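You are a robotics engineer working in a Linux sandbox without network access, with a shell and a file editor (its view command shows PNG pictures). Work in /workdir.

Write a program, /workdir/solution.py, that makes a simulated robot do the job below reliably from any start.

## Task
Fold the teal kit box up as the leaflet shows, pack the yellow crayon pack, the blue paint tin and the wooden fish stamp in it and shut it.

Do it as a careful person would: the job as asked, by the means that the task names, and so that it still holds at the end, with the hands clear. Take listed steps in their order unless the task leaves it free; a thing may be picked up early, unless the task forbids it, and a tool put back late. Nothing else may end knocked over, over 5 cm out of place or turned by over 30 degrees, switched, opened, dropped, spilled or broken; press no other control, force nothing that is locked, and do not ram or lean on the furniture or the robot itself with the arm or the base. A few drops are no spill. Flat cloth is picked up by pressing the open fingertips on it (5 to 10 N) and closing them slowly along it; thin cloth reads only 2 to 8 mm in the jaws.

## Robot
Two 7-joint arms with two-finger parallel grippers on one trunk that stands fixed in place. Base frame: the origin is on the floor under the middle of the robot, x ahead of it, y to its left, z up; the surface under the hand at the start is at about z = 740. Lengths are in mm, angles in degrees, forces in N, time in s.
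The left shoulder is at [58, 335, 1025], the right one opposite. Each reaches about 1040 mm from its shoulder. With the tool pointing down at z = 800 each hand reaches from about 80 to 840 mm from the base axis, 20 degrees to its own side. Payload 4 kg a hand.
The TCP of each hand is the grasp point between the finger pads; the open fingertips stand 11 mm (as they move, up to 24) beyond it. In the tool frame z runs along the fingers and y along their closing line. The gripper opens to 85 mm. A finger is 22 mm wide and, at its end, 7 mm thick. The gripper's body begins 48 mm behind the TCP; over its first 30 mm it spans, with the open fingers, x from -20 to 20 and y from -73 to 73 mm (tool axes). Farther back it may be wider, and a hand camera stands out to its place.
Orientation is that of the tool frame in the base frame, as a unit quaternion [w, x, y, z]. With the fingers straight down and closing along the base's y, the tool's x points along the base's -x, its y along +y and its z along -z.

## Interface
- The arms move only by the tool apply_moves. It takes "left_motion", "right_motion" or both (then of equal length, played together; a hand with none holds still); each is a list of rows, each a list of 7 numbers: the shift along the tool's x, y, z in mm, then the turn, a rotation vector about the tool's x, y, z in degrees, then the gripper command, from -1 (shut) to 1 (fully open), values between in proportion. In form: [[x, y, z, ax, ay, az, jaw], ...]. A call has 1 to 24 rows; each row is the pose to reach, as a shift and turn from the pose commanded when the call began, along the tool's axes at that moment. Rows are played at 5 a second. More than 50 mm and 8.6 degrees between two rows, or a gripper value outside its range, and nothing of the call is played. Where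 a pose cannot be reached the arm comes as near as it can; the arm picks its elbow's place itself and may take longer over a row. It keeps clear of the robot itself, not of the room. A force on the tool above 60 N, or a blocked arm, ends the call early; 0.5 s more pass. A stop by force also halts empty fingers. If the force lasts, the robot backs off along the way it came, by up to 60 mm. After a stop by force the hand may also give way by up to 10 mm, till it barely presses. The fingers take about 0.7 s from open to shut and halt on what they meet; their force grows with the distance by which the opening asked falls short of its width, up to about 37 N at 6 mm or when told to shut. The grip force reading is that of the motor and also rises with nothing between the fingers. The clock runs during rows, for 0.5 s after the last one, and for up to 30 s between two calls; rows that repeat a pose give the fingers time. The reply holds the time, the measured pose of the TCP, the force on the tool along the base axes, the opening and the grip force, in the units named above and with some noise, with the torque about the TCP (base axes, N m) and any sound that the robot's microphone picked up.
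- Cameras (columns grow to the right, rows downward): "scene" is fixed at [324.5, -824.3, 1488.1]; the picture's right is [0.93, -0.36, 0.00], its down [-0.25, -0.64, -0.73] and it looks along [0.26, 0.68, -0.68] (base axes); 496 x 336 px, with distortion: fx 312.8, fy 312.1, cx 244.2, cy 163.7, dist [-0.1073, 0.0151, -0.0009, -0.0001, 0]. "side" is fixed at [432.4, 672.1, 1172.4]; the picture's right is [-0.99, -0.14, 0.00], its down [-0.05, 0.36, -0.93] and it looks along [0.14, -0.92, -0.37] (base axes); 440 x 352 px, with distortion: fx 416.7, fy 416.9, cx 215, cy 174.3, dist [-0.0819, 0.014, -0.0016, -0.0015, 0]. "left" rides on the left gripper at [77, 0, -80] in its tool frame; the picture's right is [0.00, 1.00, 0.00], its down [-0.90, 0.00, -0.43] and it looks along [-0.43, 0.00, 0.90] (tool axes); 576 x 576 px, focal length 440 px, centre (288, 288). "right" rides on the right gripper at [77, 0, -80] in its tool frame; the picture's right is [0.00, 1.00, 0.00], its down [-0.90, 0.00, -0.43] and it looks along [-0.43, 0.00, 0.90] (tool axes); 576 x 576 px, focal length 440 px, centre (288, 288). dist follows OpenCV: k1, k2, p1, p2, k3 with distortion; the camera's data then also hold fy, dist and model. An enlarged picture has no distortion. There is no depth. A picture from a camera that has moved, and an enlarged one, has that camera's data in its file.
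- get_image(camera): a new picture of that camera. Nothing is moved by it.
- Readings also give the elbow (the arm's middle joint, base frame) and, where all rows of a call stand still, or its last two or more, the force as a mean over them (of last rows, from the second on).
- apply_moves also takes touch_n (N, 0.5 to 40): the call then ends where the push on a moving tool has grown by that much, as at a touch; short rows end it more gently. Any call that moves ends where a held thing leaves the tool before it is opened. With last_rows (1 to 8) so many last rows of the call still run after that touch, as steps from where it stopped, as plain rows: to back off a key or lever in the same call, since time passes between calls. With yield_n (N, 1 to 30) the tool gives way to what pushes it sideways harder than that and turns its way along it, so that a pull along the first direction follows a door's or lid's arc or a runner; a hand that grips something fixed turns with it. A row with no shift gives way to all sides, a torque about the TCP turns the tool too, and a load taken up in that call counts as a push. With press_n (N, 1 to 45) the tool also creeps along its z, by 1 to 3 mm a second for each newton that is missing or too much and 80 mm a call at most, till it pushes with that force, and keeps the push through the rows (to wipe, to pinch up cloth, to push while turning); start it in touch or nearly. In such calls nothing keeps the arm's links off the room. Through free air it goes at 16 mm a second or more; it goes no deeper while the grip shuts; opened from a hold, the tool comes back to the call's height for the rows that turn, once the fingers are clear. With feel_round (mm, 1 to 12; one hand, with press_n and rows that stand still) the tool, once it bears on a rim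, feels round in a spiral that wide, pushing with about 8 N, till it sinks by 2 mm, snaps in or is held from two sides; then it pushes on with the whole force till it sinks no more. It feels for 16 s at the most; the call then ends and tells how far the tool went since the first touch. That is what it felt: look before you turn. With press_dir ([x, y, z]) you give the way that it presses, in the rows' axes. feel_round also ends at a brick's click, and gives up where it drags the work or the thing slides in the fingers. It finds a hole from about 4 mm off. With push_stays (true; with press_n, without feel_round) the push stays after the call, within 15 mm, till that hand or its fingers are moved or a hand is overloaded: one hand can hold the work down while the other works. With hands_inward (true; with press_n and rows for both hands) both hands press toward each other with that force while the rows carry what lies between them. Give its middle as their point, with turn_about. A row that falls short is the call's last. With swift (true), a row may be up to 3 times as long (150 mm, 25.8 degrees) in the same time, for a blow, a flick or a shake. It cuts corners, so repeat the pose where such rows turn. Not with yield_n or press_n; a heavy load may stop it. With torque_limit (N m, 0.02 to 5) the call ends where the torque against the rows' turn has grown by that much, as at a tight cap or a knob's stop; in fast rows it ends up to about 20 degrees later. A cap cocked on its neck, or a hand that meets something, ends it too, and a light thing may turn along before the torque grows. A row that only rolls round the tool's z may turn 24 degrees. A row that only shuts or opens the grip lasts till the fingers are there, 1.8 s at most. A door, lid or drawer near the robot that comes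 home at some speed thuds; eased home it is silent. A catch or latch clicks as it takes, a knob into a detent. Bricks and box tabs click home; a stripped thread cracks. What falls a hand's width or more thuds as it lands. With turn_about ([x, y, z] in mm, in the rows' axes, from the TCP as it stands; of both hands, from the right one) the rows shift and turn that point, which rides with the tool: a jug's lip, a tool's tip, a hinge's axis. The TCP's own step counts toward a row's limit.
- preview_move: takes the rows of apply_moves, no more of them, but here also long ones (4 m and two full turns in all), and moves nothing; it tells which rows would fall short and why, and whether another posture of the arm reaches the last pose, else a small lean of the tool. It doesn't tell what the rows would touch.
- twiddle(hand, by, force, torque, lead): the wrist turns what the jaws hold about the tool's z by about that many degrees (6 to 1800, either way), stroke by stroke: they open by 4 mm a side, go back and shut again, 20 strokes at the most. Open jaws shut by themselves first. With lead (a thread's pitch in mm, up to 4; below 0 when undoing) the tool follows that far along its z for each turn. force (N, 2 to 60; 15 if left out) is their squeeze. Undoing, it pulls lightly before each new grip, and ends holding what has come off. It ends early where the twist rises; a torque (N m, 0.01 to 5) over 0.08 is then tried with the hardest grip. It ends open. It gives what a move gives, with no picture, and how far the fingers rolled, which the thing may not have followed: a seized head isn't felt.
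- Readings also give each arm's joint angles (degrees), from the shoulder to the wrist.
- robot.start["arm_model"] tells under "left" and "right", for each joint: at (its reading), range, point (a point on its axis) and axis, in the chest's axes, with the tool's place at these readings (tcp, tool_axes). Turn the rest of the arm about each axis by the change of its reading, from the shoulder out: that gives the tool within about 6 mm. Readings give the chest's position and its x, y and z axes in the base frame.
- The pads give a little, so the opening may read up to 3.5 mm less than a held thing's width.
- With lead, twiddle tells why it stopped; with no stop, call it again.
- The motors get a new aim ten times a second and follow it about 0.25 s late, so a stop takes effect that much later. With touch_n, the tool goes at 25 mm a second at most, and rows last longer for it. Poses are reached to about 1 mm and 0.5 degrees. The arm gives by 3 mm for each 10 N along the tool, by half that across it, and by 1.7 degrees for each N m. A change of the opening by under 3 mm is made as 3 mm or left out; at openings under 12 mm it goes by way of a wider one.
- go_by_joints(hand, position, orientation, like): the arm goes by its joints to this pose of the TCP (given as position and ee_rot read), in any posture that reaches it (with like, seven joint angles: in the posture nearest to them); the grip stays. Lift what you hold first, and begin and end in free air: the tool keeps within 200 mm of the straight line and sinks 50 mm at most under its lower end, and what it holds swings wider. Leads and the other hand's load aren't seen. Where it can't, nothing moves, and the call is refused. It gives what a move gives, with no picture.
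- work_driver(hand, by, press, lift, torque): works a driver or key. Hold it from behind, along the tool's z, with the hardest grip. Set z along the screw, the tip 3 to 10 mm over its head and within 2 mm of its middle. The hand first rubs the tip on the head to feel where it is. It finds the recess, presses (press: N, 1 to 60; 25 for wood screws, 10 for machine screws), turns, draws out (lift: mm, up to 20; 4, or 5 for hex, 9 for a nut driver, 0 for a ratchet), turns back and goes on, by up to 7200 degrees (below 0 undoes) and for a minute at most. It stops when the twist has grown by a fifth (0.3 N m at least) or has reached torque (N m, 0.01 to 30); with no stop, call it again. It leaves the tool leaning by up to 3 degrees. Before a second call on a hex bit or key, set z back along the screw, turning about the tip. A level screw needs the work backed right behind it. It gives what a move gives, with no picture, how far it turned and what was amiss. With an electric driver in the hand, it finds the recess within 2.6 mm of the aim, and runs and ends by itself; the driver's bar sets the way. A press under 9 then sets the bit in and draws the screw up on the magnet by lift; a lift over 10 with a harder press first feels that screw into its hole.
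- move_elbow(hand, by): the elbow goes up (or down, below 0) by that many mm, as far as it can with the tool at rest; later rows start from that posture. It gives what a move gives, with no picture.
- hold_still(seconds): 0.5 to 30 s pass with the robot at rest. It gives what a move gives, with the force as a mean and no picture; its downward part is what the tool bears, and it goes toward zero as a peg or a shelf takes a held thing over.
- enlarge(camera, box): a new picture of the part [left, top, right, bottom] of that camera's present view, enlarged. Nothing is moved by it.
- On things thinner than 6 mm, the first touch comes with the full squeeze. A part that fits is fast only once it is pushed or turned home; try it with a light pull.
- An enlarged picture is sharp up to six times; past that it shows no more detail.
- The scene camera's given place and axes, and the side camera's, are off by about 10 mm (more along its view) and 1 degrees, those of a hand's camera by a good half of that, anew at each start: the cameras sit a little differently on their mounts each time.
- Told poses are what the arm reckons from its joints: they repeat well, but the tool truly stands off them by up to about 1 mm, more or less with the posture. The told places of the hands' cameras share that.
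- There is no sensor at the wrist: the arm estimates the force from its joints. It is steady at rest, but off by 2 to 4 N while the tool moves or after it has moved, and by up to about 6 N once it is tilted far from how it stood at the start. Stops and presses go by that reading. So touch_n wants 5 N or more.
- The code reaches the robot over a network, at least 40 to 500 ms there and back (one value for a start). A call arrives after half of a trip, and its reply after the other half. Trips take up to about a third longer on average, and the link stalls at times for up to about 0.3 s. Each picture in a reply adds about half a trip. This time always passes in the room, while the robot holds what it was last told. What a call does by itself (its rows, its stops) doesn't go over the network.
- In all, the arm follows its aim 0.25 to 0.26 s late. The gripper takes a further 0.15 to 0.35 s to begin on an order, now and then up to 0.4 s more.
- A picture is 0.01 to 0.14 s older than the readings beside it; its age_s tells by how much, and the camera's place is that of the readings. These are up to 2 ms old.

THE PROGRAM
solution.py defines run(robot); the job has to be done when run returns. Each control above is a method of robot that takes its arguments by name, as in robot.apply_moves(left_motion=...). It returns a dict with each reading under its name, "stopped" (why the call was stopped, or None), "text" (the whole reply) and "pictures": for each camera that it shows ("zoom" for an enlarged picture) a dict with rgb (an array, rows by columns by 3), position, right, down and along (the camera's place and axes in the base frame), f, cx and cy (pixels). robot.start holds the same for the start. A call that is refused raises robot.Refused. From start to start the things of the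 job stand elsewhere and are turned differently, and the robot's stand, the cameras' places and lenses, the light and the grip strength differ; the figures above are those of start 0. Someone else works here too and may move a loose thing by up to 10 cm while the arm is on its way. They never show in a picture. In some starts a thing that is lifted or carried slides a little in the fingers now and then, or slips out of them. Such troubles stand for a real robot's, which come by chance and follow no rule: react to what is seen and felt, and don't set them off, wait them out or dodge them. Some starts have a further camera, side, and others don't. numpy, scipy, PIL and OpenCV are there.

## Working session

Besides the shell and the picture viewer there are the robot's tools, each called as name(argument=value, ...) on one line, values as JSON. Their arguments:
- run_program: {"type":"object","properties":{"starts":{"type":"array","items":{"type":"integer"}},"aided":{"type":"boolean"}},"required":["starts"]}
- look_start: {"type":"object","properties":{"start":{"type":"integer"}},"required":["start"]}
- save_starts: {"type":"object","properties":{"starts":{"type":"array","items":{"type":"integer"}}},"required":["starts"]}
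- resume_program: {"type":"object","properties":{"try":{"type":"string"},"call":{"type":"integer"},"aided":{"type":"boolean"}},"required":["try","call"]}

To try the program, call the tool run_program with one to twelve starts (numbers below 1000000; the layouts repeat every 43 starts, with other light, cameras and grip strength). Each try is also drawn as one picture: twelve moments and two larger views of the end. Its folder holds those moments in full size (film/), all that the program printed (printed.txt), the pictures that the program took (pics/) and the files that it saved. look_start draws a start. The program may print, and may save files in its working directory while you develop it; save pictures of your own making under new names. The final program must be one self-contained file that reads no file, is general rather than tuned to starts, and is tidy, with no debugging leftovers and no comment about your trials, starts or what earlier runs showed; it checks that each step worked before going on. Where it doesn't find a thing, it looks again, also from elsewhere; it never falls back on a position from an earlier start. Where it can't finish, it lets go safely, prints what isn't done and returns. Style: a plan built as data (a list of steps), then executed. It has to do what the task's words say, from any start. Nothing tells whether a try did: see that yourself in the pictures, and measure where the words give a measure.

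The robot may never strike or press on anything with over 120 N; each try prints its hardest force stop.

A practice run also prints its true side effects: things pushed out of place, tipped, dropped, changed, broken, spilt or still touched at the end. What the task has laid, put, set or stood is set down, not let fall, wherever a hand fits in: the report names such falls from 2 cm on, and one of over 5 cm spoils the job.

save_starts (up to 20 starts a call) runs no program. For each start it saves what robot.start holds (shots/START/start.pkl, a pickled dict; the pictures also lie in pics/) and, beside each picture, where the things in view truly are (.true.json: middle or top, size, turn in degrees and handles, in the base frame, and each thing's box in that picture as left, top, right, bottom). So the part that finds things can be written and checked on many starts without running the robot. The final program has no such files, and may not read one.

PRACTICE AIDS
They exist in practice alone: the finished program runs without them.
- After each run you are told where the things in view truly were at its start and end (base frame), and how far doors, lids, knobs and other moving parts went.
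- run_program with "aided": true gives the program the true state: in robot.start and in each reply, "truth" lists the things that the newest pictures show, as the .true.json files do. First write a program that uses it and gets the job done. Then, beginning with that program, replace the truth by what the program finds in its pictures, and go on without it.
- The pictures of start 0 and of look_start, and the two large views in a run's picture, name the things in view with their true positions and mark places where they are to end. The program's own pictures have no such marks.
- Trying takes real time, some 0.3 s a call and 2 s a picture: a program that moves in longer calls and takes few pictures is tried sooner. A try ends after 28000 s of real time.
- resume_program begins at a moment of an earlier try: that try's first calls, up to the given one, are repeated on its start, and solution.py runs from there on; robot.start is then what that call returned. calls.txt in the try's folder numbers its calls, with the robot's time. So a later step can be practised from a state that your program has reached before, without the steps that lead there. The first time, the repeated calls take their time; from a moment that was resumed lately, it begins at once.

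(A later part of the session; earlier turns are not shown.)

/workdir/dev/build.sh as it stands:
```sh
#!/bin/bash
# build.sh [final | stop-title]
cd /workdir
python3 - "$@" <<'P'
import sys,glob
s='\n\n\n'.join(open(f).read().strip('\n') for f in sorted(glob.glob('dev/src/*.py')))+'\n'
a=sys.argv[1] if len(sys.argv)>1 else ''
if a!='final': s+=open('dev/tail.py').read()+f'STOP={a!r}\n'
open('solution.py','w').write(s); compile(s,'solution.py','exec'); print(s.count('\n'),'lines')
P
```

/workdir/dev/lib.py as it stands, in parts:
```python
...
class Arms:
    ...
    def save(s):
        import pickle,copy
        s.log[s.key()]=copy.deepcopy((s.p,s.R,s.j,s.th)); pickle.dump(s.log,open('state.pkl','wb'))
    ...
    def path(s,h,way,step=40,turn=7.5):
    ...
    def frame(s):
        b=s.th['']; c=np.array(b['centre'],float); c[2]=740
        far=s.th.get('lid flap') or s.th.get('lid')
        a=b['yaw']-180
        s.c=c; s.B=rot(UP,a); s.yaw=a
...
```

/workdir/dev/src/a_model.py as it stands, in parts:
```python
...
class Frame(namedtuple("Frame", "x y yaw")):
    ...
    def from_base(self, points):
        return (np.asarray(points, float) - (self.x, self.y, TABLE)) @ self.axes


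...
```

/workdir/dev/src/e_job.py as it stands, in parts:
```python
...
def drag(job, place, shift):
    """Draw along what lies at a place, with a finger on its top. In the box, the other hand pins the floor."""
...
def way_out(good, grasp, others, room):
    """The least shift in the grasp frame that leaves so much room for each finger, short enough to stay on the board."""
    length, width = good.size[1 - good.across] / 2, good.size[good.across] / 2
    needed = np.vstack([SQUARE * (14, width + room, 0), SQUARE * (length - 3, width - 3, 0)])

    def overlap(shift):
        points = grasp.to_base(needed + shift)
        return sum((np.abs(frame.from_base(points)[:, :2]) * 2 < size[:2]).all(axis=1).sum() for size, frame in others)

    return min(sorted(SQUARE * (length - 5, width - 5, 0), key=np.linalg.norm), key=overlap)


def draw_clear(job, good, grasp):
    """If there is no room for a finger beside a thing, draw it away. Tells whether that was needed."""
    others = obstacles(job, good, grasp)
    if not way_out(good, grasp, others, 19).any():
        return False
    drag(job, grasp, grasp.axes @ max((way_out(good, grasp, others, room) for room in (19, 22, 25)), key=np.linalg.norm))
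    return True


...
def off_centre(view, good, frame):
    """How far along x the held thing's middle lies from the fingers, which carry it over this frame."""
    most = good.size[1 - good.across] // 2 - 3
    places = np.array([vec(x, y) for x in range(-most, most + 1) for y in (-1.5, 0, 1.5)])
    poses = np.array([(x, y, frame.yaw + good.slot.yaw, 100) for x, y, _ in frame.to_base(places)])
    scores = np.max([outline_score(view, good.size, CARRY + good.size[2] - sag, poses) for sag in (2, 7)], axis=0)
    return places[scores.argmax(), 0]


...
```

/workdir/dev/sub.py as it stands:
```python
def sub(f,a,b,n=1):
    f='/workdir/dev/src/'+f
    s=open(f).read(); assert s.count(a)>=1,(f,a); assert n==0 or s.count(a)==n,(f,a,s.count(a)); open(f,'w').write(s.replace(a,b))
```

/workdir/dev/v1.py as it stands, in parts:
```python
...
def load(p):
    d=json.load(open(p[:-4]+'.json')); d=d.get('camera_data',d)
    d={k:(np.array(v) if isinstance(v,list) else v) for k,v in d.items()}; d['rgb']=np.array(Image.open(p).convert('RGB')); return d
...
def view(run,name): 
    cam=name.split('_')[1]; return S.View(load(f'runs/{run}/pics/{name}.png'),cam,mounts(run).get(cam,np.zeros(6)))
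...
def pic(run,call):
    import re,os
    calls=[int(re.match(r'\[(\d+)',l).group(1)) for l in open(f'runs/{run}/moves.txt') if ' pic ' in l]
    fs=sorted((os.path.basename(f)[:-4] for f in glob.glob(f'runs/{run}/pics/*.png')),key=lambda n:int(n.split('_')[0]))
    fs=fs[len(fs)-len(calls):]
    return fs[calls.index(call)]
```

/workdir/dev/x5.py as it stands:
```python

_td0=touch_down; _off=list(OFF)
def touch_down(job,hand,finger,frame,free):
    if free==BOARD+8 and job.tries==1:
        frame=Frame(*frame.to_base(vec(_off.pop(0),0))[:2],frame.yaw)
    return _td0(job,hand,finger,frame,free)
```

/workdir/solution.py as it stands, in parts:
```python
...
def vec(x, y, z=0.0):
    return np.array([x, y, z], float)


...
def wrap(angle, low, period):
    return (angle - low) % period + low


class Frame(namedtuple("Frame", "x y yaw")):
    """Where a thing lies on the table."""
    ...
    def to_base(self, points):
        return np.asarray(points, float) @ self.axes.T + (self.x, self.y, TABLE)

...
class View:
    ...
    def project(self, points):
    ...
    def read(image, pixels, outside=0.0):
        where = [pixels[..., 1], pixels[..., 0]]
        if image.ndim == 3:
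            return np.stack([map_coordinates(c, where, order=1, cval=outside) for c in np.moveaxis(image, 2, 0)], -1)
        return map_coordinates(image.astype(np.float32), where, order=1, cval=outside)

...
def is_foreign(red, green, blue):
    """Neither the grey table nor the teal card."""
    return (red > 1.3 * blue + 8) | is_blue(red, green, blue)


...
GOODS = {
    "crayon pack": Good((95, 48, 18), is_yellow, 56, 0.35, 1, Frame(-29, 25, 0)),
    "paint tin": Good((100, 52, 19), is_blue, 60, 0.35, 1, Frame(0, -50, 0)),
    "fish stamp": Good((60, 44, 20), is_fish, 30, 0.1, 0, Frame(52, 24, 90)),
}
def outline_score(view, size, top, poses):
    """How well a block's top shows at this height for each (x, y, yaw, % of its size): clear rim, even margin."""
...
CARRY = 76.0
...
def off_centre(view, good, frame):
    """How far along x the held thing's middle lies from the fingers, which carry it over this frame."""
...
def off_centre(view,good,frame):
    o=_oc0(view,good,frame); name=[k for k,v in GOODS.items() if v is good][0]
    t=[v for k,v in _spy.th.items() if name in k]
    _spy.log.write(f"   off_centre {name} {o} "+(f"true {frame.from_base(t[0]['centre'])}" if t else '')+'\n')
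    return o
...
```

```bash
cd /workdir; grep -n "pic left" runs/070_start12/moves.txt | grep carry; ls runs/070_start12/pics | head -40; cat dev/v1.py; cat dev/mont.py
```

```text
18:[13] 610 pack:1117>carry:1098>view:614 pic left
49:[36] 663 pack:1117>carry:1098>view:614 pic left
80:[59] 712 pack:1117>carry:1098>view:614 pic left
298_left.json
298_left.png
301_left.json
301_left.png
303_left.json
303_left.png
312_left.json
312_left.png
321_right.json
321_right.png
322_left.json
322_left.png
325_left.json
325_left.png
328_left.json
328_left.png
336_left.json
336_left.png
346_right.json
346_right.png
347_left.json
347_left.png
350_left.json
350_left.png
352_left.json
352_left.png
360_left.json
360_left.png
370_right.json
370_right.png
371_left.json
371_left.png
401_right.json
401_right.png
402_left.json
402_left.png
import sys,json,glob; sys.path.insert(0,'.')
import numpy as np, cv2, solution as S
from PIL import Image
def load(p):
    d=json.load(open(p[:-4]+'.json')); d=d.get('camera_data',d)
    d={k:(np.array(v) if isinstance(v,list) else v) for k,v in d.items()}; d['rgb']=np.array(Image.open(p).convert('RGB')); return d
def mounts(run):
    l=[x for x in open(f'runs/{run}/moves.txt') if 'mounts' in x][0].split('mounts')[1]
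    r,le=eval(l,{'array':np.array}); return {'right':r,'left':le}
def view(run,name): 
    cam=name.split('_')[1]; return S.View(load(f'runs/{run}/pics/{name}.png'),cam,mounts(run).get(cam,np.zeros(6)))
def overlay(v,frame,angles,col,im=None):
    im=v.picture['rgb'].copy() if im is None else im
    c,_=cv2.findContours(v.silhouette(frame,angles),cv2.RETR_LIST,cv2.CHAIN_APPROX_NONE); cv2.drawContours(im,c,-1,col,1); return im
def pic(run,call):
    import re,os
    calls=[int(re.match(r'\[(\d+)',l).group(1)) for l in open(f'runs/{run}/moves.txt') if ' pic ' in l]
    fs=sorted((os.path.basename(f)[:-4] for f in glob.glob(f'runs/{run}/pics/*.png')),key=lambda n:int(n.split('_')[0]))
    fs=fs[len(fs)-len(calls):]
    return fs[calls.index(call)]
import sys,glob
from PIL import Image, ImageDraw
# usage: mont.py out cols size files...
out,cols,size=sys.argv[1],int(sys.argv[2]),int(sys.argv[3]); fs=sys.argv[4:]
rot=False
if fs[0]=='-r': rot=True; fs=fs[1:]
ims=[Image.open(f).convert('RGB') for f in fs]
ims=[i.resize((size,int(size*i.height/i.width)),Image.LANCZOS) for i in ims]
if rot: ims=[i.rotate(180) for i in ims]
h=max(i.height for i in ims)
W=Image.new('RGB',(size*cols,h*((len(ims)+cols-1)//cols)))
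for k,(i,f) in enumerate(zip(ims,fs)):
    ImageDraw.Draw(i).text((3,3),f.split('/')[-1],fill=(255,255,0))
    W.paste(i,(size*(k%cols),h*(k//cols)))
W.save(out)
```

```bash
cd /workdir; python3 dev/mont.py dev/m.png 3 480 runs/070_start12/pics/{312,336,360}_left.png
```

```text
(no output)
```

View /workdir/dev/m.png

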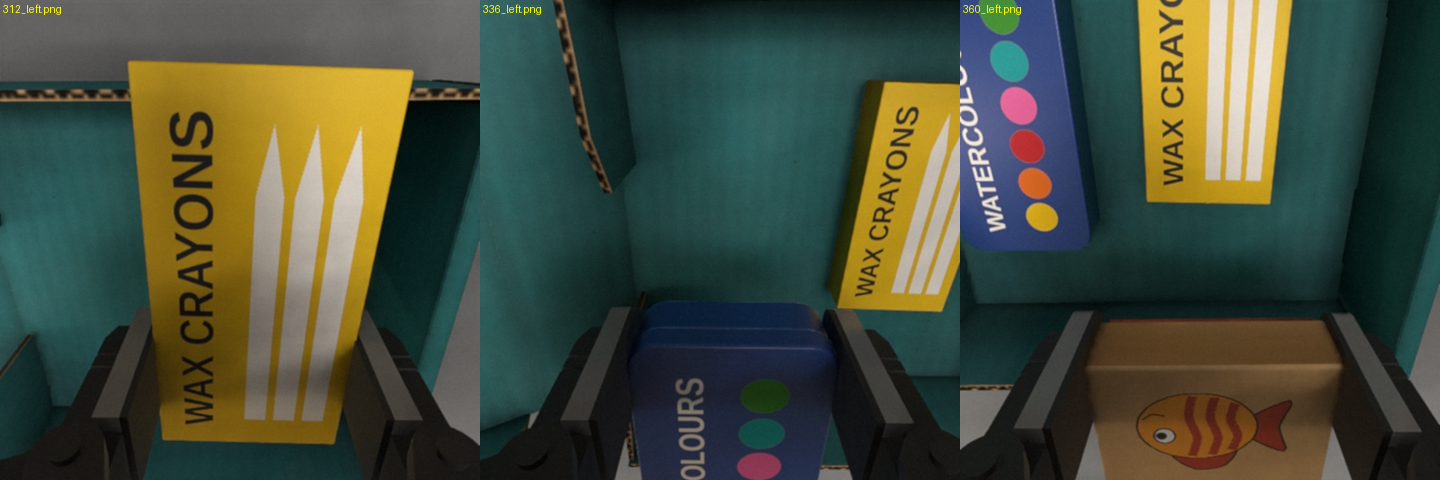

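```bash
cd /workdir; dev/build.sh final; cat > dev/g6.py <<'E'
import sys; sys.path.insert(0,'dev')
from v1 import *
import v1
from solution import *
m0=v1.mounts
v1.mounts=lambda r: m0('059_start12')
import pickle
d=pickle.load(open('runs/059_start12/job.pkl','rb'))
fr=[Frame(*v[1]['frame']) for v in d.values() if v[0]=='raise the back wall'][0]
ims=[]
for n,p in zip(GOODS,('312_left','336_left','360_left')):
    g=GOODS[n]; v=view('070_start12',p); t=Frame(*fr.to_base(vec(*g.slot[:2]))[:2],fr.yaw)
    xs=np.arange(-45,45.1,2)
    poses=np.array([(*t.to_base(vec(x,y))[:2],t.yaw+g.slot.yaw,100) for x in xs for y in (-1.5,0,1.5)])
    print(n,off_centre(v,g,t))
    for h in (0,2,4,7):
        sc=outline_score(v,g.size,CARRY-h+g.size[2],poses).reshape(-1,3).max(axis=1)
        print(h,xs[sc.argmax()],np.round(sc*10).astype(int).tolist())
    im=v.picture['rgb'].copy()
    x={'c':-23.5,'p':38,'f':12}[n[0]]
    f=Frame(*t.to_base(vec(x,0))[:2],t.yaw+g.slot.yaw)
    for h,c in((2,(255,0,0)),(7,(255,255,255))):
        P=v.project(f.to_base([vec(a*g.size[0]/2,b*g.size[1]/2,CARRY-h+g.size[2]) for a,b in((1,1),(1,-1),(-1,-1),(-1,1))]))
        cv2.polylines(im,[P.astype(np.int32)],True,c,1)
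    ims.append(im)
Image.fromarray(np.hstack(ims)).save('dev/m.png')
E
python3 dev/g6.py
```

```text
1236 lines
crayon pack -33.0
0 -23.0 [0, 1, 2, 1, 1, 1, 11, 13, 6, 7, 6, 16, 12, -2, -2, -3, -2, -2, -9, -10, -1, -5, -5, -4, -7, -9, -7, -8, -9, -6, -11, -10, -8, -7, -9, -8, -11, -9, -7, -7, -9, -8, -10, -11, -9, -8]
2 -33.0 [-1, 0, 0, 1, 1, 1, 11, 9, 4, 7, 5, 9, 8, 8, 2, -5, -4, -3, -6, -7, -9, -6, -4, -4, -4, -7, -8, -6, -10, -7, -8, -9, -12, -9, -8, -9, -8, -10, -9, -9, -8, -9, -8, -10, -11, -11]
4 -33.0 [-3, -3, -3, -2, -2, -1, 9, 3, -2, 3, 3, 7, 3, 2, 8, 6, -5, -6, -5, -6, -8, -11, -9, -5, -3, -6, -7, -7, -8, -9, -8, -9, -7, -10, -9, -11, -10, -9, -8, -9, -10, -10, -10, -9, -8, -11]
7 -33.0 [-1, 0, 0, 0, 0, 0, 11, 2, 3, 3, 2, 10, 6, 4, 4, 3, 9, 7, -2, -5, -6, -5, -8, -10, -9, -8, -5, -7, -5, -7, -6, -7, -8, -9, -9, -7, -9, -11, -9, -9, -8, -9, -10, -12, -9, -9]
paint tin -29.0
0 39.0 [-10, -11, -9, -7, -5, -8, -10, -9, -9, -8, -5, -7, -12, -15, -13, -12, -7, -11, -11, -11, -10, -8, -8, -12, -13, -12, -12, -10, -9, -11, -10, -10, -10, -7, -7, -3, -4, -5, -4, -3, -3, -2, -2, -5, -5, -4]
2 39.0 [-12, -8, -7, -6, -7, -5, -7, -8, -8, -7, -8, -9, -10, -11, -13, -13, -14, -8, -8, -11, -11, -9, -9, -9, -10, -12, -12, -11, -8, -9, -10, -9, -9, -8, -6, -3, -2, -4, -5, -4, -2, -2, 0, -1, -5, -4]
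4 43.0 [-11, -8, -5, -5, -6, -6, -3, -7, -5, -8, -5, -9, -12, -9, -11, -12, -13, -10, -14, -6, -7, -10, -8, -9, -9, -9, -12, -11, -11, -10, -10, -10, -9, -9, -8, -8, -4, -3, -4, -5, -4, -3, -3, -1, 0, -6]
7 -29.0 [-5, -4, -7, -7, -4, -6, -6, -7, 0, -6, -6, -9, -11, -14, -12, -8, -8, -11, -13, -13, -14, -9, -7, -9, -8, -10, -10, -9, -9, -11, -10, -11, -10, -9, -9, -9, -9, -4, -4, -5, -5, -4, -4, -5, -2, -3]
fish stamp 14.0
0 9.0 [-12, -13, -12, -14, -13, -11, -10, -7, -12, -12, -11, -11, -10, -8, -10, -8, -7, -7, -7, -3, -3, 1, 3, 2, 4, 4, 4, 12, 5, 8, 3, 0, 0, -3, -2, -2, -3, -2, 0, -2, -3, -6, -4, -3, -4, -4]
2 13.0 [-12, -10, -13, -13, -15, -12, -14, -9, -8, -12, -13, -11, -8, -8, -10, -11, -8, -6, -5, -2, -4, -4, 3, 5, 2, 3, 6, 4, 11, 13, 9, 7, 1, 1, -1, -2, -2, -3, -2, 0, -2, -3, -4, -5, -4, -2]
4 17.0 [-16, -13, -10, -12, -14, -14, -13, -12, -9, -9, -11, -11, -11, -8, -7, -10, -11, -8, -7, -6, -2, -4, -3, 5, 4, 1, 3, 5, 2, 4, 12, 15, 4, 3, -2, -3, -4, -5, -4, -4, -2, -1, -4, -5, -5, -5]
7 21.0 [-18, -15, -12, -10, -13, -13, -14, -13, -13, -8, -8, -9, -14, -11, -7, -9, -10, -9, -9, -8, -6, -4, -3, -5, 0, 2, -1, -1, 1, -1, 1, 1, 3, 12, 0, 0, -5, -5, -5, -6, -5, -1, -4, -4, -6, -7]
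```

View /workdir/dev/m.png

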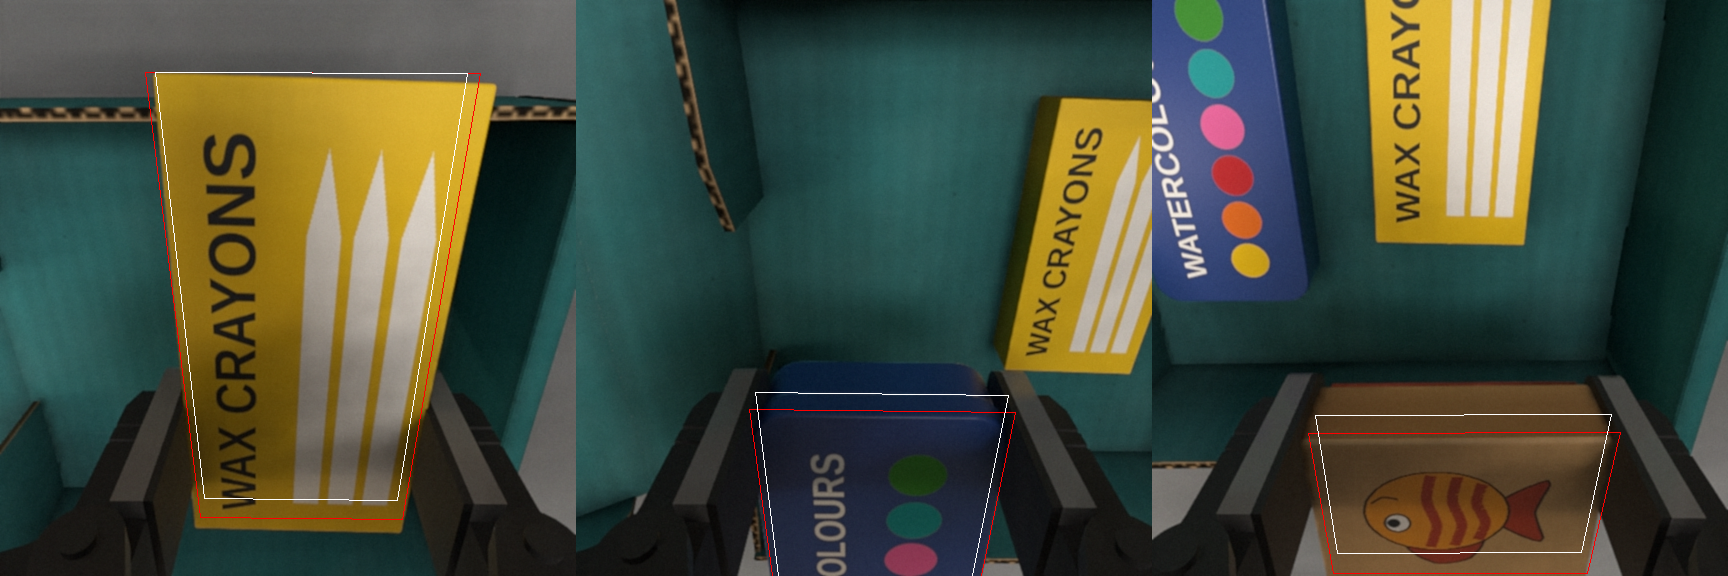

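```bash
cd /workdir; cat > dev/g7.py <<'E'
import sys; sys.path.insert(0,'dev')
from v1 import *
import v1,re,pickle,os
from solution import *
m0=v1.mounts
v1.mounts=lambda r: m0(r if 'mounts' in open(f'runs/{r}/moves.txt').read() else '059_'+r[4:])
cases=[]
for r in sorted(glob.glob('runs/058_*')+glob.glob('runs/059_*')+glob.glob('runs/06[5678]_*')):
    r=r[5:]; L=open(f'runs/{r}/moves.txt').read().split('\n')
    for i,l in enumerate(L):
        if ' pic left' in l and 'carry:' in l and L[i+1].startswith('   find') and 'err' in L[i+1]:
            m=re.match(r'   find (\w+ \w+) \[(.*?)\] err \[(.*?)\] z(.*)',L[i+1]); n=m.group(1); f=np.array(m.group(2).split(),float)-np.array(m.group(3).split(),float)
            g=GOODS[n]
            cases.append((r,n,view(r,pic(r,int(re.match(r'\[(\d+)',l).group(1)))),Frame(f[0],f[1],wrap(f[2]-g.slot.yaw,-90,180)),0))
d=pickle.load(open('runs/059_start12/job.pkl','rb'))
fr=[Frame(*v[1]['frame']) for v in d.values() if v[0]=='raise the back wall'][0]
for n,p,x in zip(GOODS,('312_left','336_left','360_left'),(-23.5,38,12)):
    g=GOODS[n]; cases.append(('070',n,view('070_start12',p),Frame(*fr.to_base(vec(*g.slot[:2]))[:2],fr.yaw),x))
def m(v,g,t,sags,w):
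    most=g.size[1-g.across]//2-3
    places=np.array([vec(x,y) for x in range(-most,most+1) for y in (-1.5,0,1.5)])
    poses=np.array([(x,y,t.yaw+g.slot.yaw,100) for x,y,_ in t.to_base(places)])
    sc=np.max([outline_score(v,g.size,CARRY-h+g.size[2],poses) for h in sags],axis=0)
    if w:
        L=g.size[1-g.across]/2; W=g.size[g.across]
        pts=places[:,None]+np.array([vec(-L+a,b*W,CARRY-2+g.size[2]) for a in (3,6) for b in (-.3,-.15,0,.15,.3)])
        sc=sc-w*v.read(v.teal,v.project(t.to_base(pts))).mean(axis=1)
    x=places[sc.argmax(),0]
    far=np.abs(places[:,0]-x)>8
    return x,sc.max()-sc[far].max()
for sags,w in (((2,7),0),((0,2,4),0),((1,3),0),((0,2,4),2),((2,),2)):
    res={}
    for r,n,v,t,x in cases:
        e,mg=m(v,GOODS[n],t,sags,w)
        res.setdefault(n,[]).append((int(e-x),mg))
    print(sags,w)
    for k in res: print('  ',k,*[a for a,_ in res[k]],' margins',np.round(np.sort([b for _,b in res[k]])[:4],2))
E
python3 dev/g7.py
```

```text
(2, 7) 0
   crayon pack -3 -2 0 -1 1 -4 -3 0 4 -3 -2 0 -7 2 -1 -2 -6 -5 -3 -4 1 2 -1 -6 -1 -4 -9  margins [0.12 0.36 0.37 0.41]
   paint tin -4 -6 8 3 1 1 -1 1 7 -3 4 -8 6 2 4 -6 -5 -1 4 4 1 0 -2 -67  margins [0.02 0.06 0.15 0.17]
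   fish stamp 3 2 4 5 0 5 -2 5 4 2 -2 1 4 2 -1 4 3 2  margins [0.34 0.39 0.39 0.42]
(0, 2, 4) 0
   crayon pack -4 -5 -2 1 0 -2 -1 0 0 -5 -2 0 -7 2 -1 -7 -13 -14 -5 -4 0 0 -1 -4 1 -2 1  margins [0.02 0.14 0.39 0.6 ]
   paint tin -1 -46 5 7 -2 -3 1 -2 4 -3 1 -5 6 -1 1 -6 -5 -1 2 0 1 0 -1 5  margins [0.07 0.16 0.17 0.19]
   fish stamp -4 2 4 5 2 5 -5 5 4 4 0 -2 4 4 0 1 0 2  margins [0.37 0.39 0.42 0.44]
(1, 3) 0
   crayon pack -3 -6 -1 0 0 -3 -2 1 1 -3 -3 1 -8 1 0 -13 -13 -2 -6 -5 0 1 -3 -5 0 -3 1  margins [0.02 0.03 0.19 0.2 ]
   paint tin -2 -46 5 6 -4 -5 0 0 6 -2 3 -6 7 0 -2 -6 -4 0 3 1 3 -2 -1 2  margins [0.2  0.2  0.23 0.24]
   fish stamp -3 3 3 5 1 5 -6 6 5 3 -1 -3 5 3 0 0 -4 3  margins [0.3  0.37 0.41 0.45]
(0, 2, 4) 2
   crayon pack -4 -5 -2 1 0 -2 -1 0 0 -5 -2 0 -7 2 -1 -7 -1 -31 -5 -4 0 0 -1 -4 1 -2 1  margins [0.06 0.1  0.39 0.6 ]
   paint tin -1 -10 0 1 -2 -3 1 -2 0 -3 1 -8 2 -1 1 -6 -5 -1 2 0 -2 0 -1 5  margins [0.16 0.31 0.36 0.51]
   fish stamp -4 2 4 5 2 5 -5 5 4 4 0 -2 4 4 0 1 0 2  margins [0.37 0.39 0.42 0.44]
(2,) 2
   crayon pack -3 -9 0 -1 1 -4 -3 0 4 -3 -2 0 -7 2 -1 -2 -1 -3 -7 -4 1 2 -1 -6 -1 -4 -9  margins [0.03 0.08 0.12 0.22]
   paint tin -4 -5 1 3 -5 -7 -1 1 0 -3 4 -8 6 2 -2 -6 -5 -1 4 4 -5 0 -2 1  margins [0.16 0.21 0.34 0.36]
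   fish stamp -4 2 4 5 0 5 -7 5 4 2 -2 -4 4 2 -1 -3 -3 2  margins [0.27 0.39 0.42 0.44]
```

```bash
cd /workdir; cat > dev/g8.py <<'E'
exec(open('dev/g7.py').read().split('def m(')[0])
def m3(v,g,t):
    xs=np.arange(-20,100.0); W=g.size[g.across]
    px=v.project(t.to_base([[vec(-a,b,CARRY-2) for b in np.linspace(-0.35*W,0.35*W,11)] for a in xs]))
    own=is_foreign(*np.moveaxis(v.read(v.rgb,px),2,0)).mean(axis=1)>0.2
    return g.size[1-g.across]/2-xs[20+np.argmin(own[20:])]
res={}
for r,n,v,t,x in cases:
    res.setdefault(n,[]).append(int(m3(v,GOODS[n],t)-x))
for k in res: print(k,*res[k])
# true offsets from the tool
res={}
for r,n,v,t,x in cases[:-3]:
    p=v.picture; tool=p['position']+ -77*0
    xa=-0.9*p['down']-0.43*p['along']; za=-0.43*p['down']+0.9*p['along']
    tcp=p['position']-77*xa+80*za
    res.setdefault(n,[]).append(int(-t.from_base(tcp)[0]))
for k in res: print('true',k,*res[k])
E
python3 dev/g8.py
```

```text
crayon pack -4 -5 -2 0 0 -3 -2 0 0 0 -3 0 -8 0 -1 -2 -2 -2 -6 -5 0 0 -2 -5 -1 -3 0
paint tin -3 -5 -1 1 -1 -2 -1 50 0 -3 2 -7 1 1 0 -6 45 0 2 -1 -4 48 -1 1
fish stamp 0 2 3 4 0 4 -6 4 4 2 -2 -3 3 2 -1 0 0 3
true crayon pack 3 2 0 0 2 0 0 0 -1 0 3 0 2 -2 0 0 0 0 4 3 0 1 2 3 1 0
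true paint tin 3 3 1 0 3 1 1 2 0 3 1 4 0 0 -5 5 5 0 0 3 4 2 1
true fish stamp 1 -1 0 0 4 0 7 -1 0 2 4 4 0 1 4 0 1
```

```bash
cd /workdir; cat > dev/g8.py <<'E'
exec(open('dev/g7.py').read().split('def m(')[0])
def m3(v,g,t,th):
    length,width=g.size[1-g.across],g.size[g.across]
    reaches=np.arange(length)
    px=v.project(t.to_base([[vec(-a,b*width,CARRY-2) for b in np.linspace(-0.35,0.35,11)] for a in reaches]))
    own=is_foreign(*np.moveaxis(v.read(v.rgb,px),2,0)).mean(axis=1)
    return length/2-np.cumsum(own-th).argmax()
for th in (0.1,0.2,0.35):
  res={}
  for r,n,v,t,x in cases:
    res.setdefault(n,[]).append(int(m3(v,GOODS[n],t,th)-x))
  for k in res: print(th,k,*res[k])
E
python3 dev/g8.py
```

```text
0.1 crayon pack -3 -4 -1 -40 0 -2 -1 -21 -16 1 -2 -45 -7 -13 0 -15 -15 -17 -5 -4 0 0 -1 -4 0 -2 1
0.1 paint tin -2 -4 0 2 0 -1 0 0 1 -2 3 -7 2 2 1 -5 -3 1 3 0 -3 0 0 2
0.1 fish stamp 1 3 4 5 1 5 -5 5 5 3 -1 -2 4 3 0 1 1 4
0.2 crayon pack -3 -4 -1 0 0 -2 -1 0 0 1 -2 0 -7 1 0 -1 -1 -1 -5 -4 0 0 -1 -4 0 -2 1
0.2 paint tin -2 -4 0 2 0 -1 0 0 1 -2 3 -6 2 2 1 -5 -3 1 3 0 -3 0 0 2
0.2 fish stamp 1 3 4 5 1 5 -5 5 5 3 -1 -2 4 3 0 1 1 4
0.35 crayon pack -3 -4 -1 0 0 -2 -1 0 0 1 -2 0 -7 1 0 -1 -1 -1 -5 -4 0 0 -1 -4 0 -2 1
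0.35 paint tin -2 -4 0 2 0 -1 0 0 1 -2 3 -6 2 2 1 -5 -3 1 3 1 -3 0 0 2
0.35 fish stamp 1 3 4 5 1 5 -5 5 5 3 -1 -2 4 3 0 1 1 4
```

```bash
cd /workdir/dev; python3 - <<'E'
from sub import sub
sub('e_job.py','''    most = good.size[1 - good.across] // 2 - 3
    places = np.array([vec(x, y) for x in range(-most, most + 1) for y in (-1.5, 0, 1.5)])
    poses = np.array([(x, y, frame.yaw + good.slot.yaw, 100) for x, y, _ in frame.to_base(places)])
    scores = np.max([outline_score(view, good.size, CARRY + good.size[2] - sag, poses) for sag in (2, 7)], axis=0)
    return places[scores.argmax(), 0]
''','''    length, ys = good.size[1 - good.across], np.linspace(-0.35, 0.35, 11) * good.size[good.across]
    underside = frame.to_base([[vec(-reach, y, CARRY - 2) for y in ys] for reach in range(length)])
    covered = is_foreign(*np.moveaxis(view.read(view.rgb, view.project(underside)), 2, 0)).mean(axis=1)
    return length / 2 - np.cumsum(covered - 0.3).argmax()
''')
E
cd ..; dev/build.sh final; python3 dev/g3.py; dev/build.sh ""; echo "OFF=[-30,25,12]" >> solution.py; cat dev/x5.py >> solution.py
```

```text
1235 lines
0
   ('close', 'crayon pack') [2, 2, 1, 0, 2, 0, 1]
   ('close', 'fish stamp') [3, 3, 2, 1, 1, 2, 3]
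   ('close', 'paint tin') [3, 2, 1, 1, 0, 3, 1, 2]
   ('hand', 'crayon pack') [2, 6, 0, 2, 2, 3, 2]
   ('hand', 'fish stamp') [3]
   ('hand', 'paint tin') [3, 12, 7, 5, 3, 4, 2]
   ('seek', 'crayon pack') [2, 1, 1, 2, 0, 2, 1]
   ('seek', 'fish stamp') [2, 2, 3, 3, 3, 2, 2]
   ('seek', 'paint tin') [3, 1, 1, 2, 1, 1, 2, 1]
1329 lines
```

resume_program(try="059_start14", call=267, aided=true)

```text
start 14: the program ran to its end; ended at 969 s after 97 calls; force stops 0; side effects: none; picture: runs/071_start14/film.png
truly, at the start (base frame, mm): teal kit box middle [548.0, -165.0, 741.0], turned 174.0 degrees; yellow crayon pack middle [646.0, 158.0, 757.0], turned -94.0 degrees; teal kit box inside top [548.0, -166.0, 743.0], turned 174.0 degrees; blue paint tin middle [561.0, 165.0, 757.0], turned -94.0 degrees; wooden fish stamp middle [479.0, 171.0, 758.0], turned -94.0 degrees; teal kit box back wall middle [536.0, -287.0, 741.0], turned to -0.0 degrees (shut 90.0, open 0.0); teal kit box right side middle [430.0, -153.0, 741.0], turned to 0.0 degrees (shut 90.0, open 0.0); teal kit box right back ear middle [418.0, -275.0, 741.0], turned to 0.0 degrees (shut 90.0, open 0.0); teal kit box left side middle [665.0, -176.0, 741.0], turned to 0.0 degrees (shut 90.0, open 0.0); teal kit box left back ear middle [653.0, -298.0, 741.0], turned to 0.0 degrees (shut 90.0, open 0.0); teal kit box front wall middle [560.0, -42.0, 741.0], turned to -0.0 degrees (shut 90.0, open 0.0); teal kit box right front ear middle [442.0, -31.0, 741.0], turned to -0.0 degrees (shut 90.0, open 0.0); teal kit box lid middle [524.0, -405.0, 741.0], turned to 0.0 degrees (shut 90.0, open 0.0); teal kit box right lid wing middle [417.0, -398.0, 741.0], turned to 0.0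 degrees (shut 90.0, open 0.0); teal kit box wall top middle [563.0, -12.0, 741.0], turned to -0.0 degrees (shut 90.0, open 0.0); teal kit box left front ear middle [677.0, -54.0, 741.0], turned to -0.0 degrees (shut 90.0, open 0.0)
truly, at the end (base frame, mm): teal kit box middle [525.0, -93.0, 741.0], turned -180.0 degrees; yellow crayon pack middle [501.0, -70.0, 752.0], turned 179.0 degrees; teal kit box inside top [525.0, -94.0, 743.0], turned -180.0 degrees; blue paint tin middle [531.0, -144.0, 752.0], turned 179.0 degrees; wooden fish stamp middle [570.0, -71.0, 753.0], turned -91.0 degrees; teal kit box wall top middle [525.0, 1.0, 795.0], turned to 81.3 degrees (shut 90.0, open 0.0); teal kit box lid middle [525.0, -100.0, 794.0], turned to 92.6 degrees (shut 90.0, open 0.0); teal kit box lid flap middle [525.0, -7.0, 771.0], turned to 87.2 degrees (shut 90.0, open 0.0); teal kit box inner wall middle [525.0, -3.0, 769.0], turned to 97.8 degrees (shut 90.0, open 0.0); teal kit box front wall middle [525.0, 4.0, 768.0], turned to 89.5 degrees (shut 90.0, open 0.0); goods board middle [561.0, 165.0, 744.0], turned -94.0 degrees; teal kit box left front ear middle [588.0, 1.0, 768.0], turned to 89.6 degrees (shut 90.0, open 0.0); teal kit box right front ear middle [463.0, 1.0, 768.0], turned to 89.6 degrees (shut 90.0, open 0.0); teal kit box left lid wing middle [612.0, -96.0, 773.0], turned to 92.6 degrees (shut 90.0, open 0.0); teal kit box right lid wing middle [438.0, -96.0, 773.0], turned to 90.0 degrees (shut 90.0, open 0.0); teal kit box left side middle [617.0, -93.0, 768.0], turned to 89.5 degrees (shut 90.0, open 0.0)
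truly, parts that move: teal kit box back wall turns from 90 (shut) to 0 (open) degrees: -0 at the start, -0.1 to 90.5 on the way, 90.1 at the end; teal kit box right side turns from 90 (shut) to 0 (open) degrees: 0 at the start, 0 to 158.4 on the way, 90.5 at the end; teal kit box right back ear turns from 90 (shut) to 0 (open) degrees: 0 at the start, -69.9 to 160.1 on the way, 92.4 at the end; teal kit box left side turns from 90 (shut) to 0 (open) degrees: 0 at the start, 0 to 151.6 on the way, 89.5 at the end; teal kit box left back ear turns from 90 (shut) to 0 (open) degrees: 0 at the start, -46.1 to 159.9 on the way, 84.6 at the end; teal kit box front wall turns from 90 (shut) to 0 (open) degrees: -0 at the start, -0 to 90.6 on the way, 89.5 at the end; teal kit box right front ear turns from 90 (shut) to 0 (open) degrees: -0 at the start, -69.9 to 161.3 on the way, 89.6 at the end; teal kit box lid turns from 90 (shut) to 0 (open) degrees: 0 at the start, -1 to 92.6 on the way, 92.6 at the end
restored /workdir/runs/059_start14/job.pkl 10
ALL DONE
```

```bash
cd /workdir; grep -h "off_centre\|^==" runs/071_start14/moves.txt; dev/build.sh final; awk 'length>120{print FILENAME": "FNR": "length}' solution.py; python3 -m pyflakes solution.py 2>&1 | head; sed -n 338,362p dev/src/e_job.py
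```

```text
== pack the crayon pack #1
   off_centre crayon pack 28.5 true [31.7  0.5 81. ]
== pack the paint tin #1
   off_centre paint tin -27.0 true [-24.6   0.7  83. ]
== pack the fish stamp #1
   off_centre fish stamp -10.0 true [-10.2   0.5  84. ]
== shut the lid #1
1235 lines
solution.py: 1037: 121
solution.py: 1053: 121
python3.13: No module named pyflakes
    """Pry the front strip up by its rim and bend it past upright, so that a finger can get behind it."""
    hinge, pad = PANELS["front wall"].hinge, fingertip(lean(10), 46, y=23)
    butt(job, LEFT, pad, rim(hinge, Y, FRONT, 0), Y, 13)
    job.trace(LEFT, pad, [rim(hinge, Y, FRONT - np.interp(a, (0, 30, 70), (12, 14, 4)), a)
                          - np.interp(a, (0, 70), (1, 14)) * Z for a in 100 * np.linspace(0, 1, 22) ** 1.4], rest=2)
    job.trace(LEFT, pad, [rim(hinge, Y, FRONT + 15, 100)], 8)
    job.stand({LEFT: AHEAD})
    job.angles.update(likeliest([job.view(LEFT)], job.frame, job.angles, STRIP_STATES))


def roll_front(job):
    """Roll the front strip over the ears, then pinch it and rock it till its tabs click into the base."""
    hinge, arms, gap = PANELS["front wall"].hinge, job.arms, 42

    def outer(to_y, place):
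        return job.at(LEFT, fingertip(lean(to_y), gap, y=-gap / 2 - 7, back=1.3), place)

    def inner(to_y, y, z):
        return job.at(LEFT, fingertip(lean(to_y), gap, y=-gap / 2), vec(0, y, z))

    def pinching(to_y, width):
        return job.at(LEFT, Finger(lean(to_y), 6 * Z, 0), vec(0, 98 - width / 2, 28))

    if job.angles["wall top"] < 45:
        arms.move({LEFT: [outer(8, vec(0, 200, 150)), outer(8, vec(0, 200, 52))]
```

```bash
cd /workdir/dev; python3 - <<'E'
from sub import sub
sub('e_job.py','''    """The least shift in the grasp frame that leaves so much room for each finger, short enough to stay on the board."""''','''    """The least shift in the grasp frame that leaves so much room for each finger; a short one, to stay on the board."""'''.replace('that leaves so much room for each finger; a short one, to stay on the board','that leaves so much room for each finger, within half the thing\'s size'))
sub('e_job.py','''    drag(job, grasp, grasp.axes @ max((way_out(good, grasp, others, room) for room in (19, 22, 25)), key=np.linalg.norm))
''','''    shift = max((way_out(good, grasp, others, room) for room in (19, 22, 25)), key=np.linalg.norm)
    drag(job, grasp, grasp.axes @ shift)
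''')
E
cd ..; dev/build.sh final; awk 'length>120{print FILENAME": "FNR": "length}' solution.py; python3 - <<'E'
import ast,re,collections
s=open('/workdir/solution.py').read(); t=ast.parse(s)
uses=collections.Counter(n.id for n in ast.walk(t) if isinstance(n,ast.Name) and isinstance(n.ctx,ast.Load))
uses.update(n.attr for n in ast.walk(t) if isinstance(n,ast.Attribute) and isinstance(n.ctx,ast.Load))
for n in ast.walk(t):
    if isinstance(n,(ast.FunctionDef,ast.ClassDef)) and not uses[n.name]: print('unused def',n.name)
    if isinstance(n,ast.Name) and isinstance(n.ctx,ast.Store) and not uses[n.id] and n.id!='_': print('unused',n.id,n.lineno)
    if isinstance(n,ast.Attribute) and isinstance(n.ctx,ast.Store) and not uses[n.attr]: print('unused attr',n.attr)
    if isinstance(n,(ast.Import,ast.ImportFrom)):
        for a in n.names:
            if not uses[a.asname or a.name]: print('unused import',a.name)
    if isinstance(n,ast.FunctionDef):
        loc={m.id for m in ast.walk(n) if isinstance(m,ast.Name) and isinstance(m.ctx,ast.Load)}
        for a in n.args.args:
            if a.arg not in loc and a.arg not in('_','self'): print('unused arg',n.name,a.arg)
        for m in ast.walk(n):
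            if isinstance(m,ast.Name) and isinstance(m.ctx,ast.Store) and m.id not in loc and m.id!='_': print('unused local',n.name,m.id)
E
grep -n "truth\|open(\|debug\|start 0\|trial" solution.py; md5sum solution.py
```

```text
1236 lines
unused def run
unused def __init__
unused def __init__
unused def __init__
f314f12ff6c1f1a6ced4d6e90e8e11d8  solution.py
```

run_program(starts=[70,71,72,74,75,77,78,82,84,85,86,76])

```text
start 70: the program ran to its end; ended at 885 s after 356 calls; force stops 0; side effects: none; picture: runs/072_start70/film.png
truly, at the start (base frame, mm): teal kit box middle [536.0, -147.0, 741.0], turned 164.0 degrees; yellow crayon pack middle [601.0, 155.0, 757.0], turned -120.0 degrees; teal kit box inside top [535.0, -149.0, 743.0], turned 164.0 degrees; blue paint tin middle [527.0, 197.0, 757.0], turned -120.0 degrees; wooden fish stamp middle [454.0, 238.0, 758.0], turned -120.0 degrees; goods board middle [527.0, 197.0, 744.0], turned -120.0 degrees; teal kit box right side middle [422.0, -114.0, 741.0], turned to 0.0 degrees (shut 90.0, open 0.0); teal kit box right back ear middle [388.0, -232.0, 741.0], turned to 0.0 degrees (shut 90.0, open 0.0); teal kit box back wall middle [501.0, -266.0, 741.0], turned to -0.0 degrees (shut 90.0, open 0.0); teal kit box right front ear middle [457.0, 3.0, 741.0], turned to -0.0 degrees (shut 90.0, open 0.0); teal kit box inner wall middle [587.0, 28.0, 741.0], turned to -0.0 degrees (shut 90.0, open 0.0); teal kit box front wall middle [570.0, -29.0, 741.0], turned to -0.0 degrees (shut 90.0, open 0.0); teal kit box wall top middle [579.0, 0.0, 741.0], turned to -0.0 degrees (shut 90.0, open 0.0); teal kit box left side middle [649.0, -181.0, 741.0], turned to 0.0 degrees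 (shut 90.0, open 0.0); teal kit box right lid wing middle [363.0, -352.0, 741.0], turned to 0.0 degrees (shut 90.0, open 0.0); teal kit box left back ear middle [615.0, -298.0, 741.0], turned to 0.0 degrees (shut 90.0, open 0.0)
truly, at the end (base frame, mm): teal kit box middle [495.0, -99.0, 741.0], turned -180.0 degrees; yellow crayon pack middle [463.0, -73.0, 752.0], turned 180.0 degrees; teal kit box inside top [495.0, -100.0, 743.0], turned -180.0 degrees; blue paint tin middle [494.0, -149.0, 752.0], turned 179.0 degrees; wooden fish stamp middle [547.0, -76.0, 753.0], turned 89.0 degrees; teal kit box wall top middle [495.0, -5.0, 795.0], turned to 80.2 degrees (shut 90.0, open 0.0); teal kit box lid middle [495.0, -105.0, 794.0], turned to 92.4 degrees (shut 90.0, open 0.0); teal kit box lid flap middle [495.0, -13.0, 771.0], turned to 87.4 degrees (shut 90.0, open 0.0); teal kit box inner wall middle [495.0, -9.0, 770.0], turned to 98.9 degrees (shut 90.0, open 0.0); goods board middle [527.0, 196.0, 744.0], turned -119.0 degrees; teal kit box front wall middle [495.0, -2.0, 768.0], turned to 89.6 degrees (shut 90.0, open 0.0); teal kit box right front ear middle [432.0, -6.0, 768.0], turned to 89.6 degrees (shut 90.0, open 0.0); teal kit box left front ear middle [557.0, -5.0, 768.0], turned to 89.6 degrees (shut 90.0, open 0.0); teal kit box right lid wing middle [408.0, -103.0, 773.0], turned to 89.8 degrees (shut 90.0, open 0.0); teal kit box left lid wing middle [581.0, -101.0, 773.0], turned to 92.7 degrees (shut 90.0, open 0.0); teal kit box right side middle [404.0, -99.0, 768.0], turned to 89.8 degrees (shut 90.0, open 0.0)
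truly, parts that move: teal kit box right side turns from 90 (shut) to 0 (open) degrees: 0 at the start, 0 to 157.9 on the way, 89.8 at the end; teal kit box right back ear turns from 90 (shut) to 0 (open) degrees: 0 at the start, -68.2 to 163.8 on the way, 94.3 at the end; teal kit box back wall turns from 90 (shut) to 0 (open) degrees: -0 at the start, -0.1 to 90.5 on the way, 89.9 at the end; teal kit box right front ear turns from 90 (shut) to 0 (open) degrees: -0 at the start, -68.3 to 161 on the way, 89.6 at the end; teal kit box inner wall turns from 90 (shut) to 0 (open) degrees: -0 at the start, -0 to 108.9 on the way, 98.9 at the end; teal kit box front wall turns from 90 (shut) to 0 (open) degrees: -0 at the start, -0 to 90.6 on the way, 89.6 at the end; teal kit box wall top turns from 90 (shut) to 0 (open) degrees: -0 at the start, -0 to 97.7 on the way, 80.2 at the end; teal kit box left side turns from 90 (shut) to 0 (open) degrees: 0 at the start, 0 to 155.3 on the way, 89.5 at the end
The box is folded, packed and shut.

start 71: the program ran to its end; ended at 1071 s after 385 calls; force stops 0; side effects: none; picture: runs/072_start71/film.png
truly, at the start (base frame, mm): teal kit box middle [536.0, -150.0, 741.0], turned -175.0 degrees; yellow crayon pack middle [713.0, 190.0, 757.0], turned -91.0 degrees; teal kit box inside top [536.0, -152.0, 743.0], turned -175.0 degrees; blue paint tin middle [628.0, 191.0, 757.0], turned -91.0 degrees; wooden fish stamp middle [545.0, 192.0, 758.0], turned -91.0 degrees; teal kit box right side middle [419.0, -160.0, 741.0], turned to -0.0 degrees (shut 90.0, open 0.0); teal kit box back wall middle [546.0, -273.0, 741.0], turned to -0.0 degrees (shut 90.0, open 0.0); teal kit box front wall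 middle [526.0, -27.0, 741.0], turned to -0.0 degrees (shut 90.0, open 0.0); teal kit box left side middle [654.0, -140.0, 741.0], turned to 0.0 degrees (shut 90.0, open 0.0); goods board middle [628.0, 191.0, 744.0], turned -91.0 degrees; teal kit box right back ear middle [429.0, -282.0, 741.0], turned to 0.0 degrees (shut 90.0, open 0.0); teal kit box wall top middle [524.0, 3.0, 741.0], turned to -0.0 degrees (shut 90.0, open 0.0); teal kit box right front ear middle [409.0, -38.0, 741.0], turned to -0.0 degrees (shut 90.0, open 0.0); teal kit box left back ear middle [664.0, -262.0, 741.0], turned to 0.0 degrees (shut 90.0, open 0.0); teal kit box left front ear middle [644.0, -18.0, 741.0], turned to -0.0 degrees (shut 90.0, open 0.0); teal kit box inner wall middle [521.0, 32.0, 741.0], turned to -0.0 degrees (shut 90.0, open 0.0)
truly, at the end (base frame, mm): teal kit box middle [525.0, -96.0, 741.0], turned -179.0 degrees; yellow crayon pack middle [497.0, -72.0, 752.0], turned -179.0 degrees; teal kit box inside top [525.0, -98.0, 743.0], turned -179.0 degrees; blue paint tin middle [529.0, -146.0, 752.0], turned -180.0 degrees; wooden fish stamp middle [579.0, -72.0, 753.0], turned -88.0 degrees; teal kit box wall top middle [522.0, -3.0, 795.0], turned to 81.1 degrees (shut 90.0, open 0.0); teal kit box lid middle [525.0, -103.0, 794.0], turned to 92.4 degrees (shut 90.0, open 0.0); teal kit box lid flap middle [522.0, -11.0, 772.0], turned to 87.4 degrees (shut 90.0, open 0.0); teal kit box inner wall middle [522.0, -7.0, 769.0], turned to 98.0 degrees (shut 90.0, open 0.0); teal kit box front wall middle [522.0, 0.0, 768.0], turned to 89.5 degrees (shut 90.0, open 0.0); teal kit box left front ear middle [585.0, -1.0, 768.0], turned to 89.6 degrees (shut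 90.0, open 0.0); teal kit box right front ear middle [460.0, -4.0, 768.0], turned to 89.6 degrees (shut 90.0, open 0.0); teal kit box left lid wing middle [611.0, -98.0, 773.0], turned to 92.9 degrees (shut 90.0, open 0.0); teal kit box right lid wing middle [437.0, -102.0, 773.0], turned to 89.3 degrees (shut 90.0, open 0.0); teal kit box left side middle [616.0, -94.0, 768.0], turned to 89.6 degrees (shut 90.0, open 0.0); teal kit box right side middle [433.0, -99.0, 768.0], turned to 90.8 degrees (shut 90.0, open 0.0)
truly, parts that move: teal kit box right side turns from 90 (shut) to 0 (open) degrees: -0 at the start, -0 to 158.8 on the way, 90.8 at the end; teal kit box back wall turns from 90 (shut) to 0 (open) degrees: -0 at the start, -0.1 to 90.5 on the way, 88.8 at the end; teal kit box front wall turns from 90 (shut) to 0 (open) degrees: -0 at the start, -0 to 90.5 on the way, 89.5 at the end; teal kit box left side turns from 90 (shut) to 0 (open) degrees: 0 at the start, 0 to 151.4 on the way, 89.6 at the end; teal kit box right back ear turns from 90 (shut) to 0 (open) degrees: 0 at the start, -71.1 to 160.6 on the way, 92.9 at the end; teal kit box wall top turns from 90 (shut) to 0 (open) degrees: -0 at the start, -0.1 to 97.7 on the way, 81.1 at the end; teal kit box right front ear turns from 90 (shut) to 0 (open) degrees: -0 at the start, -71.1 to 160.4 on the way, 89.6 at the end; teal kit box left back ear turns from 90 (shut) to 0 (open) degrees: 0 at the start, -45.4 to 160.9 on the way, 92.8 at the end
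The box is folded, packed and shut.

start 72: the program ran to its end; ended at 855 s after 357 calls; force stops 0; side effects: none; picture: runs/072_start72/film.png
truly, at the start (base frame, mm): teal kit box middle [551.0, -184.0, 741.0], turned -179.0 degrees; yellow crayon pack middle [629.0, 130.0, 757.0], turned -77.0 degrees; teal kit box inside top [551.0, -185.0, 743.0], turned -179.0 degrees; blue paint tin middle [546.0, 112.0, 757.0], turned -77.0 degrees; wooden fish stamp middle [465.0, 93.0, 758.0], turned -77.0 degrees; goods board middle [546.0, 112.0, 744.0], turned -77.0 degrees; teal kit box right back ear middle [435.0, -309.0, 741.0], turned to 0.0 degrees (shut 90.0, open 0.0); teal kit box right side middle [433.0, -186.0, 741.0], turned to 0.0 degrees (shut 90.0, open 0.0); teal kit box back wall middle [553.0, -307.0, 741.0], turned to -0.0 degrees (shut 90.0, open 0.0); teal kit box inner wall middle [547.0, -1.0, 741.0], turned to -0.0 degrees (shut 90.0, open 0.0); teal kit box wall top middle [547.0, -31.0, 741.0], turned to -0.0 degrees (shut 90.0, open 0.0); teal kit box right lid wing middle [448.0, -431.0, 741.0], turned to 0.0 degrees (shut 90.0, open 0.0); teal kit box lid middle [556.0, -425.0, 741.0], turned to 0.0 degrees (shut 90.0, open 0.0); teal kit box front wall middle [548.0, -60.0, 741.0], turned to -0.0 degrees (shut 90.0, open 0.0); teal kit box left back ear middle [671.0, -304.0, 741.0], turned to 0.0 degrees (shut 90.0, open 0.0); teal kit box right front ear middle [430.0, -64.0, 741.0], turned to -0.0 degrees (shut 90.0, open 0.0)
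truly, at the end (base frame, mm): teal kit box middle [497.0, -108.0, 741.0], turned -179.0 degrees; yellow crayon pack middle [469.0, -84.0, 752.0], turned -180.0 degrees; teal kit box inside top [497.0, -110.0, 743.0], turned -179.0 degrees; blue paint tin middle [500.0, -160.0, 752.0], turned -180.0 degrees; wooden fish stamp middle [550.0, -83.0, 753.0], turned -90.0 degrees; teal kit box wall top middle [496.0, -15.0, 795.0], turned to 82.1 degrees (shut 90.0, open 0.0); teal kit box lid middle [497.0, -115.0, 793.0], turned to 93.0 degrees (shut 90.0, open 0.0); teal kit box lid flap middle [496.0, -23.0, 770.0], turned to 86.9 degrees (shut 90.0, open 0.0); teal kit box inner wall middle [496.0, -19.0, 769.0], turned to 97.1 degrees (shut 90.0, open 0.0); teal kit box front wall middle [495.0, -12.0, 768.0], turned to 89.5 degrees (shut 90.0, open 0.0); teal kit box left front ear middle [558.0, -14.0, 768.0], turned to 89.6 degrees (shut 90.0, open 0.0); teal kit box right front ear middle [433.0, -16.0, 768.0], turned to 89.6 degrees (shut 90.0, open 0.0); teal kit box left lid wing middle [583.0, -111.0, 772.0], turned to 92.3 degrees (shut 90.0, open 0.0); teal kit box right lid wing middle [410.0, -113.0, 772.0], turned to 89.7 degrees (shut 90.0, open 0.0); teal kit box left side middle [589.0, -107.0, 768.0], turned to 89.6 degrees (shut 90.0, open 0.0); teal kit box right side middle [405.0, -110.0, 768.0], turned to 90.0 degrees (shut 90.0, open 0.0)
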